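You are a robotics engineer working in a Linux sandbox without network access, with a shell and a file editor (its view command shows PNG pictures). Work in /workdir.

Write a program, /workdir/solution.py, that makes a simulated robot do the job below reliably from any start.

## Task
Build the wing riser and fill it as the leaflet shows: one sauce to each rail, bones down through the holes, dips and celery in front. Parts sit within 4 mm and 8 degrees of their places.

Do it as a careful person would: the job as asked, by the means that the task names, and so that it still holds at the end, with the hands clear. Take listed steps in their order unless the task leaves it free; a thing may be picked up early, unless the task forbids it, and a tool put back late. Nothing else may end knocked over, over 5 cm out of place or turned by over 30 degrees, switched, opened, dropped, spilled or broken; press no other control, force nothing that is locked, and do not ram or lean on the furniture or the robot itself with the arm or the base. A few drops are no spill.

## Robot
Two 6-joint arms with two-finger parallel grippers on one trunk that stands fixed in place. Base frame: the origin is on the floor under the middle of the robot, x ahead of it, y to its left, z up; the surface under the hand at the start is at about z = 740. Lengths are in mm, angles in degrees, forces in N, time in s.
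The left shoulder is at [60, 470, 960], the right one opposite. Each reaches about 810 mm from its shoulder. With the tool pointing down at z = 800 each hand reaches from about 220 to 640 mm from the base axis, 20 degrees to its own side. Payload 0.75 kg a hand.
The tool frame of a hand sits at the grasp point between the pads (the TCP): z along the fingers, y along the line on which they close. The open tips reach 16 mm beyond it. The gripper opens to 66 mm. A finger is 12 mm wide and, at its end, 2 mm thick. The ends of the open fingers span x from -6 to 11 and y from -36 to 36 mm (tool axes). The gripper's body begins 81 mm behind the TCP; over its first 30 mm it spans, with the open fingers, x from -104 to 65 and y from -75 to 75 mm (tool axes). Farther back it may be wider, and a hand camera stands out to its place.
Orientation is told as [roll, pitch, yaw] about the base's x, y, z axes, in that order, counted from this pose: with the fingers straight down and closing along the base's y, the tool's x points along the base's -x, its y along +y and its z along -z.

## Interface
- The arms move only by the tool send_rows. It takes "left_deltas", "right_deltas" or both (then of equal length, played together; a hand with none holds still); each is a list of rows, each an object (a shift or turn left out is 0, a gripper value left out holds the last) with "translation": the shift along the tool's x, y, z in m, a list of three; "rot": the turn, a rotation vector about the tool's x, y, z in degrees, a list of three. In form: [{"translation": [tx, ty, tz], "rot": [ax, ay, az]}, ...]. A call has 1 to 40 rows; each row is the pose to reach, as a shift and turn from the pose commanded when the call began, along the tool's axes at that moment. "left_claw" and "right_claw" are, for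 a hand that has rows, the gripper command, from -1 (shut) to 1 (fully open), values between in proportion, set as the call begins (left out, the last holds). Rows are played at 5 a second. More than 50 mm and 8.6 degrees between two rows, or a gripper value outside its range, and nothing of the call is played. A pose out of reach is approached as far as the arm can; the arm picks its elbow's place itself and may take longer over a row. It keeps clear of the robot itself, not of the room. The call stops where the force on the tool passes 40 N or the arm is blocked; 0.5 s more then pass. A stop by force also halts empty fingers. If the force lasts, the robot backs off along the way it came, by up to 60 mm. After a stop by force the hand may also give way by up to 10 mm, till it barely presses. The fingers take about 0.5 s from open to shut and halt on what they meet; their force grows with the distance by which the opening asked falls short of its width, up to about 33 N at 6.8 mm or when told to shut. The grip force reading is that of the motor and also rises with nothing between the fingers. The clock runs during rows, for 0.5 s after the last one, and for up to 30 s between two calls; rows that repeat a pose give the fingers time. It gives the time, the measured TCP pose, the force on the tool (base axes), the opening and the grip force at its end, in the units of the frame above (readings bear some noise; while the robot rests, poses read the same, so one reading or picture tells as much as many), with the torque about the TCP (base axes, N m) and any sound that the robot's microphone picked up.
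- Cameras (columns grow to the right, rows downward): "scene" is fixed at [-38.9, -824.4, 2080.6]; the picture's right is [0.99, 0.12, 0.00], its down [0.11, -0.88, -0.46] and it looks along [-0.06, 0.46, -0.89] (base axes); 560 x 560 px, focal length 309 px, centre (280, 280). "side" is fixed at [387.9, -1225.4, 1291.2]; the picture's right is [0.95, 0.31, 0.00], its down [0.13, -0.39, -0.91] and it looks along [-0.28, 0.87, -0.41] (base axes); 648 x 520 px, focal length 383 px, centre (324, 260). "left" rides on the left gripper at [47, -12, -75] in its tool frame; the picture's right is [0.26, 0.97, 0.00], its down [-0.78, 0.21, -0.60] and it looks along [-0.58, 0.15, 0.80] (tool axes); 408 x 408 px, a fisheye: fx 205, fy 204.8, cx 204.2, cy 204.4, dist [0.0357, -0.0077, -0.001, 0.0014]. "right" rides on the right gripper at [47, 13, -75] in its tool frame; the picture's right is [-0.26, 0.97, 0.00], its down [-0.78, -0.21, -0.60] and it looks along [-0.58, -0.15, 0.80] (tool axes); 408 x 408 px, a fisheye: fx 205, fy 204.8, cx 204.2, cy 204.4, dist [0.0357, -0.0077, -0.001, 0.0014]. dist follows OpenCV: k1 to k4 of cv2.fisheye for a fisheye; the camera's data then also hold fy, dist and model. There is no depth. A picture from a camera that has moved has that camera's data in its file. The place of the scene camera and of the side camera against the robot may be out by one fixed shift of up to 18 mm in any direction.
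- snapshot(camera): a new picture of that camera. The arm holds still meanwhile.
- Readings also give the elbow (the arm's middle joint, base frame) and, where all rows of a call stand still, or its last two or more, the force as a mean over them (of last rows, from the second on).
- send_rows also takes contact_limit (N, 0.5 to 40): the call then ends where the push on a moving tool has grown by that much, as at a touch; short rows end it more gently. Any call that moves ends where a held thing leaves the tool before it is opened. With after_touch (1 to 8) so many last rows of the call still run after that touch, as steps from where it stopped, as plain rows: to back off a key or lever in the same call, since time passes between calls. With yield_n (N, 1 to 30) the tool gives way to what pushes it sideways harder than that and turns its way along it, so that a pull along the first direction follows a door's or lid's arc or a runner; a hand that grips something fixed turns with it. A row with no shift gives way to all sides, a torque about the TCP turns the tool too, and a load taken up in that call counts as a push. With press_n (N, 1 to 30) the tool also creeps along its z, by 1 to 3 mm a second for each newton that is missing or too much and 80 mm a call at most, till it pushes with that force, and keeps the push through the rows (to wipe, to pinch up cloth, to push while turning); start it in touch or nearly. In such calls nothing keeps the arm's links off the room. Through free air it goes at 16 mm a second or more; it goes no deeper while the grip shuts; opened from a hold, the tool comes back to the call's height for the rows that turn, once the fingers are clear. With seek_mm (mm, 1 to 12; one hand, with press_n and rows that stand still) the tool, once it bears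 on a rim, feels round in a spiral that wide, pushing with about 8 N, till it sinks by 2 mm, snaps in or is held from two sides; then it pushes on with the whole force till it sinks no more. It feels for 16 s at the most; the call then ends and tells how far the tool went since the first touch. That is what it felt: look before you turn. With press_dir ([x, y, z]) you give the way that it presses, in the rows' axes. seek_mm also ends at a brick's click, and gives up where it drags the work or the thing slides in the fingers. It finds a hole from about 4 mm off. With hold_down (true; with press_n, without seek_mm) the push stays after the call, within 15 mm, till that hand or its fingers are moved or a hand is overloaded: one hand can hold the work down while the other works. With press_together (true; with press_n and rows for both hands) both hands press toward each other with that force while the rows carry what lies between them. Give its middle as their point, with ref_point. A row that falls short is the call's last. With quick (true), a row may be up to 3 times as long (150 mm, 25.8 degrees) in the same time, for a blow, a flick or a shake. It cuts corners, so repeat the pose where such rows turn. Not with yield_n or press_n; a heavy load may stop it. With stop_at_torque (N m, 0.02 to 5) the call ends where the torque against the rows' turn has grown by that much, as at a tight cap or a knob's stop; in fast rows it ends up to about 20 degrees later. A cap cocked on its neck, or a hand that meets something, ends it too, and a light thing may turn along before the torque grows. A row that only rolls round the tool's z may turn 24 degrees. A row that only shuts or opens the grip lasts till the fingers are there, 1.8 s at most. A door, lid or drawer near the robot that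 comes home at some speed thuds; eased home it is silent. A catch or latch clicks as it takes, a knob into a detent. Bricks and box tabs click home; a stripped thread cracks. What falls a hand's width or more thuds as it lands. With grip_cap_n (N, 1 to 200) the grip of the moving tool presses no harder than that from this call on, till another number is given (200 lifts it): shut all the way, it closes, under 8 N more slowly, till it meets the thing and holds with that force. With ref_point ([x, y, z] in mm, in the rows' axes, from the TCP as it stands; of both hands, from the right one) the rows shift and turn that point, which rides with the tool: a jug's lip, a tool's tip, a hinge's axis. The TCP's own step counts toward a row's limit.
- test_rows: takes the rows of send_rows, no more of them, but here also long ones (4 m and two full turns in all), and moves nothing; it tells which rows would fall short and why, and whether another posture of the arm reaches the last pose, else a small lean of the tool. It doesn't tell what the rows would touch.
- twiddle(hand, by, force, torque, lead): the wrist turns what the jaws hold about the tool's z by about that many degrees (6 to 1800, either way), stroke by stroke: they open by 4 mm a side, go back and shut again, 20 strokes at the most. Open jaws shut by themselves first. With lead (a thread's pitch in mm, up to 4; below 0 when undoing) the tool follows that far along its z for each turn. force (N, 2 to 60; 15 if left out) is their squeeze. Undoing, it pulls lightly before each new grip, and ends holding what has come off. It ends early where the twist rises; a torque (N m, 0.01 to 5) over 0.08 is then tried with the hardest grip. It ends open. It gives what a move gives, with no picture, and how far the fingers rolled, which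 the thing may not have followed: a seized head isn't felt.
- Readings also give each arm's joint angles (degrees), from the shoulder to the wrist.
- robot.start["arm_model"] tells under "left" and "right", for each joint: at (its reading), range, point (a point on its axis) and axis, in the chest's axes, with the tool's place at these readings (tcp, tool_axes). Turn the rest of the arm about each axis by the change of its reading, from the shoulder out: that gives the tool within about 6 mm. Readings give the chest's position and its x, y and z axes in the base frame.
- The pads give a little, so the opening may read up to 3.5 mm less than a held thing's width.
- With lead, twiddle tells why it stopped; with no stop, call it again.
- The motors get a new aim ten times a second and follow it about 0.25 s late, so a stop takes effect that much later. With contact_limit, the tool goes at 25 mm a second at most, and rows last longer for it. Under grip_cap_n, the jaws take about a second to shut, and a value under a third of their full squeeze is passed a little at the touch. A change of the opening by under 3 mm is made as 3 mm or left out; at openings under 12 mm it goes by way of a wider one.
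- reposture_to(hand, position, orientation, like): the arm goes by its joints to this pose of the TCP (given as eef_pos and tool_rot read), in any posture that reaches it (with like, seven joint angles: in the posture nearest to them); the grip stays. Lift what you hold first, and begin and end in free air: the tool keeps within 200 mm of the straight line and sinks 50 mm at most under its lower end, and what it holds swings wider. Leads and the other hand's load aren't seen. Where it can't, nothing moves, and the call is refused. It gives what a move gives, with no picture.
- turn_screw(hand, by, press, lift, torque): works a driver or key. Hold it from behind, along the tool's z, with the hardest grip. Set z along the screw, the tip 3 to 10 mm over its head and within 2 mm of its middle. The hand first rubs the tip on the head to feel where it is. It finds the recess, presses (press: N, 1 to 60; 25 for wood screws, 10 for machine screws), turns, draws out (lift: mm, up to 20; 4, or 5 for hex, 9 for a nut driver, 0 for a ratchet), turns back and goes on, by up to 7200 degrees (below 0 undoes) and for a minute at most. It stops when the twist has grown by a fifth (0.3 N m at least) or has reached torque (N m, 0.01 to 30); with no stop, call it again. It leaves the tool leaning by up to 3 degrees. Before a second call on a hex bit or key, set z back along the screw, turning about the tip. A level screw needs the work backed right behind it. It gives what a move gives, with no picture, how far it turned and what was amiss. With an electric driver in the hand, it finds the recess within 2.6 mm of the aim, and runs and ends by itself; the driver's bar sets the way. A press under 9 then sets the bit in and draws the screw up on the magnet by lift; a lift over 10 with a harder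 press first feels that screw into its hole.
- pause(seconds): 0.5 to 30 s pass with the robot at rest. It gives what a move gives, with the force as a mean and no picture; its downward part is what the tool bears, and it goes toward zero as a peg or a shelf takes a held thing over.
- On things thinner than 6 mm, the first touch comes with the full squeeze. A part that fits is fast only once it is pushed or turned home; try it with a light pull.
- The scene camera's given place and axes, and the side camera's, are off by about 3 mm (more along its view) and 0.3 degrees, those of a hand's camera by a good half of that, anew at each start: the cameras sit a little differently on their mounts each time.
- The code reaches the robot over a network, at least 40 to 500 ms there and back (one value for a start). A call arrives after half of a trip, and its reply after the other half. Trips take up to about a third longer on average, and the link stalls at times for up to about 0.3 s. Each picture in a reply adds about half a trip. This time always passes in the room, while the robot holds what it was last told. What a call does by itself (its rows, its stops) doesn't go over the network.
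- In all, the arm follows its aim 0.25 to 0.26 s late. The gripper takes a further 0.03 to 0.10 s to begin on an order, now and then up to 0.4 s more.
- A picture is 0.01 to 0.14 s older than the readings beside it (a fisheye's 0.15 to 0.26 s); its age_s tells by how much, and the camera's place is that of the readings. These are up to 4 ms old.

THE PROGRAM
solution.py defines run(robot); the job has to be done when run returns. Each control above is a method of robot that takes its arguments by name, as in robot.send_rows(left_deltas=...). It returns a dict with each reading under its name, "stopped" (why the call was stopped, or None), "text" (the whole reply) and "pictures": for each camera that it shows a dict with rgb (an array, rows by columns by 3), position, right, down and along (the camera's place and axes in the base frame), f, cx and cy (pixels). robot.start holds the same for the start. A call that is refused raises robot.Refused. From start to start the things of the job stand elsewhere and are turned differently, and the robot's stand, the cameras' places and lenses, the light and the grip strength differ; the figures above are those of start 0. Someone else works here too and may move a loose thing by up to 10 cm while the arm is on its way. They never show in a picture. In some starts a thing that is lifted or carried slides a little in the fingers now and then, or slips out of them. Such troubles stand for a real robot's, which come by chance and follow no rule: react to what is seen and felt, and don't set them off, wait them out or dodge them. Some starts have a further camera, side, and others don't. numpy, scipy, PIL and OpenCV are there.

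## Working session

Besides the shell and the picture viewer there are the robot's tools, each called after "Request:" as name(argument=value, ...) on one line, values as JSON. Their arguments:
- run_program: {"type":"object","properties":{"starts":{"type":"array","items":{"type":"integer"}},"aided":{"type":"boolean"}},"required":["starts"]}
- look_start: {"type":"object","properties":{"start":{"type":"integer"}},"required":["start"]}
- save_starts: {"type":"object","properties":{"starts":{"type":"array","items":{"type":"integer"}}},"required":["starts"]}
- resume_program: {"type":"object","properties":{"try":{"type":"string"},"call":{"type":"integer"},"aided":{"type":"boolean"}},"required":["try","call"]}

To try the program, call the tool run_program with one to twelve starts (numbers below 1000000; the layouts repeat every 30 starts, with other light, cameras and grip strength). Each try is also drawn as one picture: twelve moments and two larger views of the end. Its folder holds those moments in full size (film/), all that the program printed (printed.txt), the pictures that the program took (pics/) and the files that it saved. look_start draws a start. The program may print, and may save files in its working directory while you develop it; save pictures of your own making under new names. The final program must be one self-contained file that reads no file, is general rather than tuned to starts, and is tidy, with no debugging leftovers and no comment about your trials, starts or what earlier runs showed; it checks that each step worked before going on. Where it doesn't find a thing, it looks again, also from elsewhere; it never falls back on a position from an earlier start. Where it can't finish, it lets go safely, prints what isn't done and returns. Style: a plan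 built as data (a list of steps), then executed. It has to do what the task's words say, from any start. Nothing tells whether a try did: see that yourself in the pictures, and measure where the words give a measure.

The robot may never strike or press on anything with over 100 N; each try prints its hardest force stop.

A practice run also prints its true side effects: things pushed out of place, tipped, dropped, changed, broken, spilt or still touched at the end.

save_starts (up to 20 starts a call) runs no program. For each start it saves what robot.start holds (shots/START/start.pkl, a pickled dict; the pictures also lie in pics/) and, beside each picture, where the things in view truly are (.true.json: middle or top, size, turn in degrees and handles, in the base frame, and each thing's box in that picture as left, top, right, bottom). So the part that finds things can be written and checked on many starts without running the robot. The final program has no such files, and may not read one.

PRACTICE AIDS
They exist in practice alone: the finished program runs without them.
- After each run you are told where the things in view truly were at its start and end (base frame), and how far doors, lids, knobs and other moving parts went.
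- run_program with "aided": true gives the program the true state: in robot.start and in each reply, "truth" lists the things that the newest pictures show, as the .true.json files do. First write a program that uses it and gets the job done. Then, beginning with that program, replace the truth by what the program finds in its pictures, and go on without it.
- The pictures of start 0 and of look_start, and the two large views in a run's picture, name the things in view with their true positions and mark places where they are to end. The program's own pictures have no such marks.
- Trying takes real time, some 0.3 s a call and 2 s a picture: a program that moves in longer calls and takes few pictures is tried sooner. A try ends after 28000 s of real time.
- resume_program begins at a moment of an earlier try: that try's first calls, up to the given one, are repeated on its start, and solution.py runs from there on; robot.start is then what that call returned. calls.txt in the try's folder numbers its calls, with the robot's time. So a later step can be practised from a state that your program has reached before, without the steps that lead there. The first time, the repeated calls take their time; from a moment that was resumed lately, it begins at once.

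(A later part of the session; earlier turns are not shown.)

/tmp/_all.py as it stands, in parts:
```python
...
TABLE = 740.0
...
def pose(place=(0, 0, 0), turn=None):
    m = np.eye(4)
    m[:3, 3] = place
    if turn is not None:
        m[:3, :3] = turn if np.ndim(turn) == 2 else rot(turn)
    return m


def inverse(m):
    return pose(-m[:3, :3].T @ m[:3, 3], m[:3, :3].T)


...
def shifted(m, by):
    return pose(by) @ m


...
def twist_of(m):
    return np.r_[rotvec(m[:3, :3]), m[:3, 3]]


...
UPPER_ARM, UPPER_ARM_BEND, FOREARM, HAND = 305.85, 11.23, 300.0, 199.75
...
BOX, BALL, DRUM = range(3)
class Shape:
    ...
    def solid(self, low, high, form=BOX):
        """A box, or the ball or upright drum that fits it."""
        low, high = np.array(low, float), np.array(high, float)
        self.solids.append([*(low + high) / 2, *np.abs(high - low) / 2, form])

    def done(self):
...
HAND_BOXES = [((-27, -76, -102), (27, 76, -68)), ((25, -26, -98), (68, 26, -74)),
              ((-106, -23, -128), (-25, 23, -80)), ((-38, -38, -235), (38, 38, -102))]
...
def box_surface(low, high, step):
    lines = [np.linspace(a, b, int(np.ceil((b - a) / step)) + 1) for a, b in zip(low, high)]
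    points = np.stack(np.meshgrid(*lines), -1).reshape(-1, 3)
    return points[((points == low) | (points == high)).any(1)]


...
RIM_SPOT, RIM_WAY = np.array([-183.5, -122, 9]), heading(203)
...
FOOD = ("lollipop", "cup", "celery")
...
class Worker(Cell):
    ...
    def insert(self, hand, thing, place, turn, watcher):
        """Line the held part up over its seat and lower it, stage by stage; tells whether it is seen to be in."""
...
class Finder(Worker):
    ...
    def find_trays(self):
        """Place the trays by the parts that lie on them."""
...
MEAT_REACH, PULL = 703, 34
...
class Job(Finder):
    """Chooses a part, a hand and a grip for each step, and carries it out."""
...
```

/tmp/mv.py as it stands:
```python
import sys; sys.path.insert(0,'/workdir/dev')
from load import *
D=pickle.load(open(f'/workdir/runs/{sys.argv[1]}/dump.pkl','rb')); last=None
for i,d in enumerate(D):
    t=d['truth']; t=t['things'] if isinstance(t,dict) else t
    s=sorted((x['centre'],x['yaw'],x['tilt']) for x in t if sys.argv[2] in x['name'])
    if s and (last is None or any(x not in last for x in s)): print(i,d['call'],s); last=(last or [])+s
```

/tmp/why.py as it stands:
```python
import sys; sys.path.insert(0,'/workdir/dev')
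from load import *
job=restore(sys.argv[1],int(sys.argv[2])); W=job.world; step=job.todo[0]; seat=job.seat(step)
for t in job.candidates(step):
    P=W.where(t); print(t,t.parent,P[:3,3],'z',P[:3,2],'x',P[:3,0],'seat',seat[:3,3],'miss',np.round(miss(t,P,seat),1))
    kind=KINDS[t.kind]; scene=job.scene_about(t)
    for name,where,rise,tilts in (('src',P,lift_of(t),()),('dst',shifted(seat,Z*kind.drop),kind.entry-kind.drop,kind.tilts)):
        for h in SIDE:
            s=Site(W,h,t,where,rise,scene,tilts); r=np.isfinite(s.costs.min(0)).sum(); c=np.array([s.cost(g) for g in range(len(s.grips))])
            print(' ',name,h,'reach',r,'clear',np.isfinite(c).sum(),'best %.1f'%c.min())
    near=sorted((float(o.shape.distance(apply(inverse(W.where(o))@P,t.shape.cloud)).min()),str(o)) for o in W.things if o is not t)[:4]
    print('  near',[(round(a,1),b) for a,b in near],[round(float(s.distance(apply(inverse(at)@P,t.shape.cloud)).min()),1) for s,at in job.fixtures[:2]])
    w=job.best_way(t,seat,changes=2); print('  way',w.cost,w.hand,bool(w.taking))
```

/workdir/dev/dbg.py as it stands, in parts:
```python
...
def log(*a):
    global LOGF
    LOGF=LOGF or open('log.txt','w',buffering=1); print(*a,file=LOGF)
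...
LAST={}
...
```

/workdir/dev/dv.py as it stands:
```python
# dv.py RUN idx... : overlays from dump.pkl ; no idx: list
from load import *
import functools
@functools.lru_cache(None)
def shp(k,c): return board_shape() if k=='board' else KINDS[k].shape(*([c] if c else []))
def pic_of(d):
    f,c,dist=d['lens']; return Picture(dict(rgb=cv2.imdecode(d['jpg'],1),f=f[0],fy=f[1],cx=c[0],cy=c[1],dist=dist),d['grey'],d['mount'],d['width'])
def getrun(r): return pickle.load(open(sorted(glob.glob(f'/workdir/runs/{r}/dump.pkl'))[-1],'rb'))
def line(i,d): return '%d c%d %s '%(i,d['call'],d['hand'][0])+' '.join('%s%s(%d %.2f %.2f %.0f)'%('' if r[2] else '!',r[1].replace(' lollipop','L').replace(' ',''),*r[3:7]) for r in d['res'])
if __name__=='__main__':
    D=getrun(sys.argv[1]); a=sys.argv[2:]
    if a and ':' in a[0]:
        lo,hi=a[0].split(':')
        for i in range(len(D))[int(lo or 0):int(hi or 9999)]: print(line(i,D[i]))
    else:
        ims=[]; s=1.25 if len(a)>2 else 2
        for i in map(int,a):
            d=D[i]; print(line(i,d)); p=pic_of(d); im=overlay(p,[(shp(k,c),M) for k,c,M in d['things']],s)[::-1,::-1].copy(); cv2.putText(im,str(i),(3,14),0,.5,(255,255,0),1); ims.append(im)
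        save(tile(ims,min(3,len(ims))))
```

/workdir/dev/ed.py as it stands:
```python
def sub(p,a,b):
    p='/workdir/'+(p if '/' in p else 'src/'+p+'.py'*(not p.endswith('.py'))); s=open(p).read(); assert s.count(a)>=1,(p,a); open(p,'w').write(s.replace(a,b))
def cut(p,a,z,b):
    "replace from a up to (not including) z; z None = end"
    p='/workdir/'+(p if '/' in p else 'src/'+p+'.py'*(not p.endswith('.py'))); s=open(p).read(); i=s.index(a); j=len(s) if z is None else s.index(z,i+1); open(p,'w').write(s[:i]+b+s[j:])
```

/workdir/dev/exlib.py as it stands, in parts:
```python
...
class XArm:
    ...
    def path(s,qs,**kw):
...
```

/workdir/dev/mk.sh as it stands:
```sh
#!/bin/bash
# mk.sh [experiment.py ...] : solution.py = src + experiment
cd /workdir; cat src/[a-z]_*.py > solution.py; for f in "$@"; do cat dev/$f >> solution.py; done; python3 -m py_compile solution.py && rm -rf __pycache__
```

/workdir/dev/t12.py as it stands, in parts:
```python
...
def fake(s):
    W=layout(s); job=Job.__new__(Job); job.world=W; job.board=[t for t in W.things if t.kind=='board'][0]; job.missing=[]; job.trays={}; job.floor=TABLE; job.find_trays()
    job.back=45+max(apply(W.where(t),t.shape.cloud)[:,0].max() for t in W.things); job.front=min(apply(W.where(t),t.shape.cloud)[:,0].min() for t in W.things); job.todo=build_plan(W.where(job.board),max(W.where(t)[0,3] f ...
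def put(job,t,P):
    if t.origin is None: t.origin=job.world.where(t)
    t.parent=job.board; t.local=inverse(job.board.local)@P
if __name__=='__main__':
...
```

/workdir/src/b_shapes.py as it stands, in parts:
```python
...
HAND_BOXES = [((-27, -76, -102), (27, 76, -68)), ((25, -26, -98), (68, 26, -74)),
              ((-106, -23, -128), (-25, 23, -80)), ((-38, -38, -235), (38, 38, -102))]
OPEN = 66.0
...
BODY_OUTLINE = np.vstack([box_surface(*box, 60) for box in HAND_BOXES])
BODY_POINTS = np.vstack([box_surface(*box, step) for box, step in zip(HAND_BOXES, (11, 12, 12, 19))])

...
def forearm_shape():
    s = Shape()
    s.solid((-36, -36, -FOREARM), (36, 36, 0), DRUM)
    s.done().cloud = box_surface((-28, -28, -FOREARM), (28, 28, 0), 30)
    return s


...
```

View /tmp/v.png

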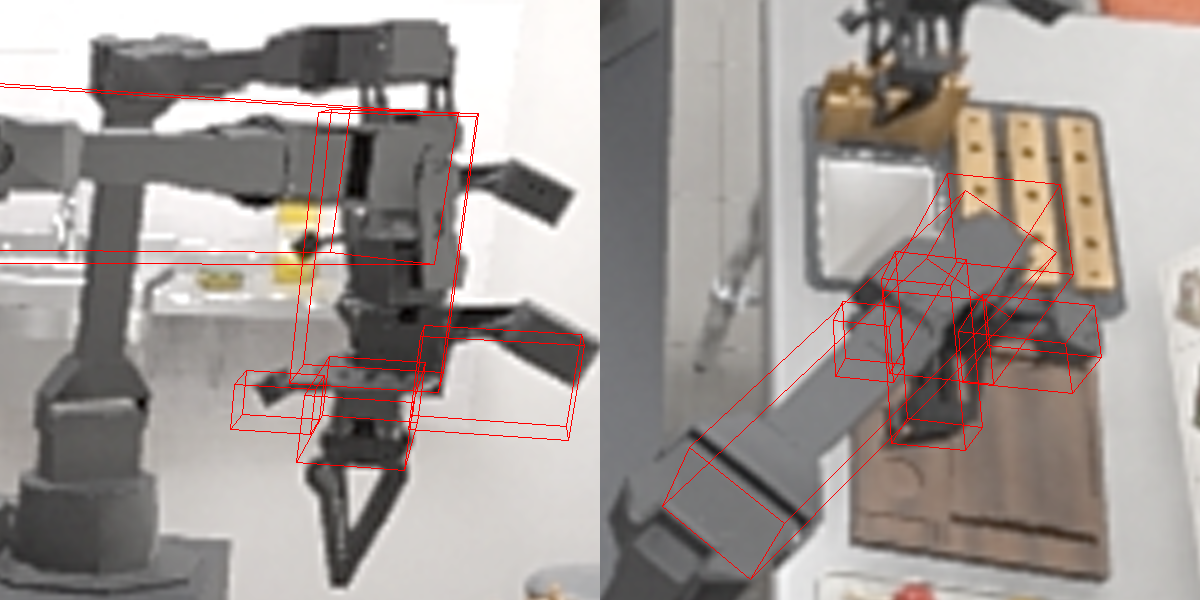

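```bash
cd /workdir; cat > /tmp/e.py <<'E'
import sys; sys.path.insert(0,'/workdir/dev')
from ed import *
sub('b_shapes','''              ((-106, -23, -128), (-25, 23, -80)), ((-38, -38, -235), (38, 38, -102))]''','''              ((-106, -23, -110), (-25, 23, -80)), ((-116, -23, -143), (-25, 23, -112)), ((-38, -38, -235), (38, 38, -102))]''')
sub('b_shapes','zip(HAND_BOXES, (11, 12, 12, 19))','zip(HAND_BOXES, (11, 12, 12, 16, 19))')
sub('b_shapes','''    s.solid((-36, -36, -FOREARM), (36, 36, 0), DRUM)
    s.done().cloud = box_surface((-28, -28, -FOREARM), (28, 28, 0), 30)''','''    s.solid((-50, -50, -FOREARM), (50, 50, 0), DRUM)
    s.done().cloud = box_surface((-32, -32, -FOREARM), (32, 32, 0), 32)''')
sub('dev/t12.py',"job.floor=TABLE; job.find_trays()","job.floor=TABLE; job.find_trays()\n    if s in(15,16):\n        for t in W.things:\n            if t.kind in FOOD: t.local=shifted(t.local,RIM_WAY*PULL)\n        job.find_trays()")
E
python3 /tmp/e.py; grep -n "HAND_BOXES" src/*.py | cut -c1-120; (python3 dev/t12.py 0 4 11 14 15 16 17 > /tmp/a.txt &  python3 dev/t12.py 12 21 22 25 26 29 1 > /tmp/b.txt; wait); cat /tmp/a.txt /tmp/b.txt
```

```text
src/b_shapes.py:224:HAND_BOXES = [((-27, -76, -102), (27, 76, -68)), ((25, -26, -98), (68, 26, -74)),
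src/b_shapes.py:244:BODY_OUTLINE = np.vstack([box_surface(*box, 60) for box in HAND_BOXES])
src/b_shapes.py:245:BODY_POINTS = np.vstack([box_surface(*box, step) for box, step in zip(HAND_BOXES, (11, 12, 12, 16, 1
src/b_shapes.py:256:    for box in HAND_BOXES:
src/f_planner.py:164:    return np.any([((points > np.array(low) - 4) & (points < np.array(high) + 4)).all(2).any(1) for
 0 L1  | lr1 L0  | L0  L0  L4/-15~ | R1  rl2 R0  | R0  R0  rl2 | R0  R0  rl2 | R0  R0  R0  | rl2 R1  25s
 4 L3  | L0  lr3 | L0  L1  lr3/-15 | R2  R1  R0  | rl3 rl2 R1  | rl2 rl2 rl1 | [R1 P[386.  79.]]L0 [R1 P[386.  79.]]L0 [R1 P[386.  79.]]L0 | rl4 R3 ~ 52s
11 L1  | L2  L0  | L0  L0  L2/-15 | R0  rl2 rl2 | R0  rl2 rl2 | R0  R2  rl2 | R1  R0  R0  | rl2 R1  41s
14 L1  | lr1 L0  | L0  L0  L1  | rl2 R1  R0  | rl2 R0  R0  | rl2 R0  R0  | R0  R0  R0  | R2  R1  21s
15 L1  | L1  L0  | L0  L0  L2/-15 | R0  rl2 rl2 | R0  rl2 rl2 | R0  rl1 rl1 | [R1 P[444. 116.]]L0 R1  R0  | rl2 R0  40s
16 L1  | L1  L0  | L0  L0  L2/-15 | R1  rl2 rl2 | R0  rl2 rl2 | R0  rl2 rl2 | [R1 P[454. 116.]]L0 R1  R0  | rl2 R0  46s
17 L1  | lr1 L0  | L0  L4/-15 L4/-15~ | R0  rl3 rl2 | R0  rl2 rl2 | R0  R2  rl2 | R1  R0  R0  | rl2 R1  32s
12 L1  | lr1 L0  | L0  L6/-15~ L4/-15~ | R0  rl3 rl2 | R0  rl2 rl2 | R0  rl2 rl2 | R2  R0  R0  | rl2 R1  41s
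21 L1  | lr1 L0  | L0  L0  L1  | R0  R1  rl2 | R0  R0  rl2 | R0  R0  rl2 | R0  R0  R0  | rl2 R1  27s
22 L2  | lr1 L0  | L0  lr1 lr3/-15 | rl2 R1  R0  | rl3 R0  R0  | rl2 R0  R0  | R0  R0  R0  | R3 ~ R1  24s
25 L1  | lr1 L0  | L0  L0  L3/-15 | rl3 R0  rl2 | R0  R0  rl2 | R0  R0  rl2 | R1  R0  R0  | rl2 R1  19s
26 L1  | L2  L0  | L0  L0  L2/-15 | R0  rl2 rl2 | R0  rl2 rl2 | R1  rl2 rl1 | R2  R1  R0  | rl2 R0  46s
29 L1  | lr1 L0  | L0  L4/-15 L4/-15~ | R0  rl3 rl2 | R0  rl2 rl2 | R1  R1  rl2 | R1  R0  R0  | rl2 R1  33s
 1 L1  | lr1 L0  | L0  L2 ~ L4/-15 | rl2 R1  R0  | rl2 R0  R0  | rl2 R0  R0  | R0  R0  R0  | R2 ~ R1  28s
```

```bash
cd /workdir; python3 /tmp/why.py 025_start149 6; python3 /tmp/why.py 025_start149 12;  python3 /tmp/mv.py 025_start149 pan | head -8; for s in 126 133 129; do echo == $s; grep -B12 -A8 "TROUBLE" runs/025_start$s/log.txt | grep -v "took\|test_rows" | tail -24 | cut -c1-150; done
```

```text
pan None [633.08  32.77 743.04] z [ 0. -0.  1.] x [-0.91  0.41  0.  ] seat [585.5   44.85 760.03] miss [ 49.1 -17.   24.6]
  src left reach 4 clear 0 best inf
  src right reach 5 clear 0 best inf
  dst left reach 116 clear 59 best 1.2
  dst right reach 32 clear 6 best 2.0
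  near [(-2.3, 'board'), (77.0, 'brown lollipop'), (99.5, 'yellow lollipop'), (111.3, 'rail')] [83.6, 66.1]
  way inf left False
pan None [624.36  39.52 749.79] z [0.05 0.   1.  ] x [-0.91  0.42  0.05] seat [585.42  44.62 760.  ] miss [ 39.3 -10.2  25.2]
  src left reach 4 clear 0 best inf
  src right reach 11 clear 0 best inf
  dst left reach 116 clear 59 best 1.2
  dst right reach 32 clear 6 best 2.0
  near [(0.5, 'board'), (85.3, 'brown lollipop'), (102.1, 'yellow lollipop'), (104.3, 'rail')] [77.7, 73.6]
  way inf left False
0 9 [([465.0, 318.0, 752.0], -90.0, 0)]
21 81 [([466.0, 319.0, 778.0], -90.0, 3)]
22 93 [([626.0, 53.0, 772.0], 67.0, 0)]
40 154 [([628.0, 55.0, 773.0], 66.0, 3)]
42 162 [([627.0, 55.0, 773.0], 66.0, 3)]
43 170 [([624.0, 51.0, 774.0], 67.0, 3)]
44 175 [([579.0, 57.0, 783.0], 92.0, 2)]
46 187 [([581.0, 61.0, 772.0], 93.0, 2)]
== 126
    c886 p326 t1106 over w off [ 1.5 -0.2 51. ] rot [ 0.5 -0.2 -0.3] w32.9 F[-0.  0.  1.]
    c889 p328 t1109 over w off [ 0.6  0.4 48.3] rot [-0.2  0.6 -0.3] w32.9 F[1. 0. 1.]
    c892 p330 t1111 DOWN w off [ 0.5  1.1 39.5] rot [-0.  -0.5  0.2] w32.9 F[ 0. -1.  0.]
--
  c908 p338 t1127 pick r cost 0.6 lean 0 at [-6.   0.   0.6] w34.6
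  #41 c922 p342 t1141 put r cost 1.0 tilt 0
    c933 p346 t1160 over w off [ 0.2  0.4 54.6] rot [-0.4 -4.5 -0.1] w32.9 F[-1. -5.  2.]
    c936 p348 t1164 over w off [ 1.6 -0.2 48.1] rot [-0.  -0.  -0.5] w32.9 F[-2. -6.  2.]
    c939 p350 t1167 over w off [-0.1  0.7 49.6] rot [ 0.1 -0.3  0.2] w32.9 F[-2. -5.  2.]
    c942 p352 t1169 DOWN w off [-0.6  0.5 39.5] rot [0.3 0.2 0.4] w32.9 F[-1. -3.  2.]
    c945 p354 t1171 DOWN w off [-0.9 -0.7 24.9] rot [0.1 0.2 0.1] w32.9 F[-1. -5.  2.]
    c948 p356 t1173 DOWN w off [-1.1  0.7 12.2] rot [-0.1  0.7  0.4] w32.9 F[-2. -6.  2.]
    c951 p358 t1175 DOWN w off [-0.7  0.6  0. ] rot [0.3 0.1 0.2] w32.9 F[-2. -6.  3.]
    c959 p360 t1186 free off [-0.3 -0.5 -0.1] rot [ 0.8 -0.7  0. ] w46.8 F[ 2.  5. -3.]
#42 c959 p360 t1186 cpu132 STEP 15 cup pale
  #43 c959 p360 t1186 TROUBLE no hand can bring the pale cup to its place
  #44 c974 p364 t1206 searched 0s [] missing ['pale cup']
    c980 p365 t1217 caught up rail
    c983 p366 t1219 caught up rail
  #45 c983 p366 t1219 searched 0s [] missing ['pale cup']
  #46 c1000 p371 t1236 searched 0s [] missing ['pale cup']
  #47 c1017 p376 t1252 searched 0s [('pale cup', [-0.0, 0.0, 0.0, 439.0, -405.0, 743.0])] missing []
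#48 c1019 p376 t1256 cpu143 STEP 15 cup pale
  c1019 p376 t1256 pick r cost 0.2 lean 21 at [ 0.   1.4 27.7] w48.8
== 133
    c918 p356 t1317 over w off [ 0.3  1.6 14.9] rot [-0.2  0.8  0.2] w44.6 F[-0.  0.  2.]
    c921 p358 t1321 over w off [0.3 0.8 8.9] rot [0.  0.5 1.4] w44.6 F[0. 1. 1.]
    c924 p360 t1325 over w off [ 0.9 -0.3 10.3] rot [ 0.1 -0.2  1.4] w44.6 F[0. 1. 1.]
    c927 p362 t1330 over w off [-1.1  1.2  9.1] rot [0.3 0.2 1.7] w44.6 F[ 1.  1. -0.]
    c930 p364 t1334 over w off [ 1.  -1.   9.9] rot [ 0.4 -0.   1.2] w44.6 F[1. 1. 0.]
    c933 p366 t1338 over w off [-1.1  0.6  8.6] rot [-0.  -0.3  2.1] w44.6 F[1. 0. 0.]
--
  #46 c1042 p404 t1502 put r cost 1.7 tilt 12
    c1053 p408 t1526 over w off [ 0.2 -1.5 12.2] rot [ 0.4  0.9 -0.1] w17.2 F[-3. -6.  2.]
    c1056 p410 t1530 over w off [ 0.1 -1.1  8.2] rot [ 0.5  0.4 -0.1] w17.2 F[-2. -7.  1.]
    c1063 p412 t1540 free off [ 1.5  2.2 -5.8] rot [12.   1.  -0.4] w28.4 F[ 1.  2. -2.]
#47 c1063 p412 t1540 cpu158 STEP 19 celery None
  c1063 p412 t1540 pick r cost 1.9 lean 0 at [18. -0. 19.] w18.0
  #48 c1080 p416 t1563 put r cost 0.0 tilt 0
    c1091 p420 t1586 over w off [0.3 1.8 9.7] rot [ 0.1 -0.3  0.2] w17.5 F[-1.  0.  1.]
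    c1094 p422 t1590 over w off [-0.8 -0.3  8.4] rot [-0.2  0.5  0.2] w17.5 F[1. 0. 1.]
    c1102 p424 t1604 free off [-0.1  0.1  1. ] rot [ 0.  -3.2  0.7] w27.4 F[ 2.  1. -2.]
  #49 c1105 p425 t1608 TROUBLE the board is not where it was
  #50 c1142 p435 t1668 TROUBLE the right camera doesn't find the board
  #51 c1145 p436 t1673 TROUBLE the board is not where it was
  #52 c1179 p446 t1730 TROUBLE the right camera doesn't find the board
  #53 c1182 p447 t1734 TROUBLE the board is not where it was
  #54 c1216 p457 t1787 TROUBLE the right camera doesn't find the board
  #55 c1219 p458 t1792 TROUBLE the board is not where it was
== 129
    c1037 p406 t1582 over w off [-0.5 -0.3  7. ] rot [-0.1 -0.1  0.1] w45.6 F[ 1.  2. -0.]
    c1040 p408 t1585 DOWN w off [-1.7 -1.2 -0.6] rot [ 0.6 -0.2  0.4] w45.6 F[-1. -4.  6.]
    c1047 p410 t1597 free off [-1.5 -0.6  0.1] rot [-0.4  0.1  0.2] w60.6 F[ 3.  3. -2.]
#42 c1047 p410 t1597 cpu160 STEP 18 celery None
  c1047 p410 t1597 pick r cost 4.1 lean 28 at [30.6 -0.  17.6] w18.0
  #43 c1062 p414 t1620 put r cost 2.1 tilt 18
    c1072 p418 t1640 over w off [ 1.4 -0.  10.2] rot [0.6 0.5 0. ] w17.4 F[-3. -8.  2.]
    c1075 p420 t1644 over w off [-0.4  1.2 10.6] rot [-0.2 -0.   0.2] w17.4 F[ 0. -1.  1.]
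    c1078 p422 t1648 over w off [ 0.6 -1.3  5.7] rot [ 0.3 -0.2 -0.3] w17.4 F[-3. -8.  1.]
    c1081 p424 t1652 over w off [0.2 0.3 8.6] rot [0.4 0.8 0.4] w17.4 F[-3. -7.  2.]
    c1088 p426 t1663 free off [ 2.1  3.3 -7.5] rot [18.2  0.3  1.5] w27.5 F[ 3.  6. -1.]
  #44 c1088 p426 t1663 TROUBLE the celery doesn't sit in its place
    c1103 p430 t1685 caught up red lollipop
  #45 c1103 p430 t1685 searched 1s [('celery', [0.0, 0.0, 3.0, 400.0, 128.0, 755.0])] missing []
#46 c1105 p430 t1690 cpu171 STEP 18 celery None
#47 c1105 p430 t1690 cpu171 STEP 19 celery None
  c1105 p430 t1690 pick r cost 1.4 lean 0 at [-25.   0.  19.] w18.0
  #48 c1119 p434 t1706 put r cost 0.2 tilt 0
    c1130 p438 t1729 hold seen 1 of 2
```

```bash
cd /workdir; ls dev; cat dev/rp.py | head -40; tail -5 runs/025_start133/log.txt | cut -c1-300
```

```text
bm.py
bm0.py
bmv.py
cm.py
crops.py
cu.py
dbg.py
dv.py
ed.py
ev.py
ex1.py
ex10.py
ex2.py
ex3.py
ex4.py
ex5.py
ex6.py
ex7.py
ex8.py
ex9.py
exlib.py
first.py
fitb.py
fitc.py
fs.py
lay.py
load.py
m1.py
m2.py
m3.py
m4.py
m5.py
m6.py
mk.sh
ms.py
only.py
pre.py
rp.py
sheet.py
st1.py
st2.py
t1.py
t10.py
t11.py
t12.py
t13.py
t14.py
t15.py
t16.py
t17.py
t2.py
t3.py
t4.py
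t5.py
t6.py
t7.py
t8.py
t9.py
top.py
v0.py
x1.py
# rp.py RUN state [n]: replay the pictures of a put phase through check_hold
from dv import *
def replay(run,si,n=99,verbose=True):
    D=getrun(run); SS=pickle.load(open(f'/workdir/runs/{run}/states.pkl','rb')); job=restore(run,si); W=job.world
    hand=[h for h in SIDE if W.held(h)][0]; t=W.held(hand); step=job.todo[0]; car=job.carriers(step)
    Q=[d for d in D if SS[si]['call']<d['call']<=SS[si+1]['call']]
    def picture(h):
        d=Q.pop(0); assert d['hand']==h
        return pic_of(d)
    job.picture=picture; l0=t.local.copy(); out=[]
    while Q and n:
        n-=1
        if Q[0]['hand']!=hand or not is_held(t.grip,Q[0]['width']): break
        w=OTHER[hand] if len(Q)>1 and Q[1]['hand']!=hand else None
        for h in SIDE:
            if np.abs(W.joints[h]-Q[0]['joints'][h]).max()>0: W.moved(h,Q[0]['joints'][h])
        W.widths[hand]=Q[0]['width']
        if w: W.widths[w]=Q[1]['width']
        c=Q[0]['call']; OPT.clear(); seen=job.check_hold(hand,*car,watcher=w,carried=not out)
        seat=job.seat(step); turn=min(symmetries(t.kind),key=lambda s:np.linalg.norm(twist_of(inverse(seat@s)@W.where(t))[:3])); seat=seat@turn
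        inh=twist_of(t.local@inverse(l0)); off=W.where(t)[:3,3]-seat[:3,3]; r=twist_of(inverse(seat)@W.where(t))[:3]
        out.append((inh,off,r))
        if verbose: print(c,'inhand',inh.round(1),'off',off.round(1),'rot',r.round(1),'play',W.errors[hand][PLAY][3:].round(1),' '.join(OPT))
    return out
OPT=[]
_cmp=World.compare
def compare(s,h,p,t,extra=0.0):
    r=_cmp(s,h,p,t,extra)
    if not np.isscalar(extra) and t.parent in SIDE and len(OPT)<4: OPT.append('%d/%.2f/%.0f'%(r[0].seen,r[0].edges,r[0].misfit))
    return r
World.compare=compare
if __name__=='__main__': replay(sys.argv[1],int(sys.argv[2]),*map(int,sys.argv[3:]))
  #51 c1145 p436 t1673 TROUBLE the board is not where it was
  #52 c1179 p446 t1730 TROUBLE the right camera doesn't find the board
  #53 c1182 p447 t1734 TROUBLE the board is not where it was
  #54 c1216 p457 t1787 TROUBLE the right camera doesn't find the board
  #55 c1219 p458 t1792 TROUBLE the board is not where it was
```

```bash
cd /workdir; cat > dev/x2.py <<'E'
_insp=Job.inspect; INJ=[1]
def insp(s):
    if INJ:
        INJ.pop(); LAST['b']=s.board.local.copy(); s.board.local=s.board.local@pose((30,-45,0),Z*5); log('  injected')
    r=_insp(s); log('  board back',twist_of(inverse(LAST['b'])@s.board.local)); return r
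Job.inspect=insp
E
dev/mk.sh dbg.py x2.py
```

```text
(no output)
```

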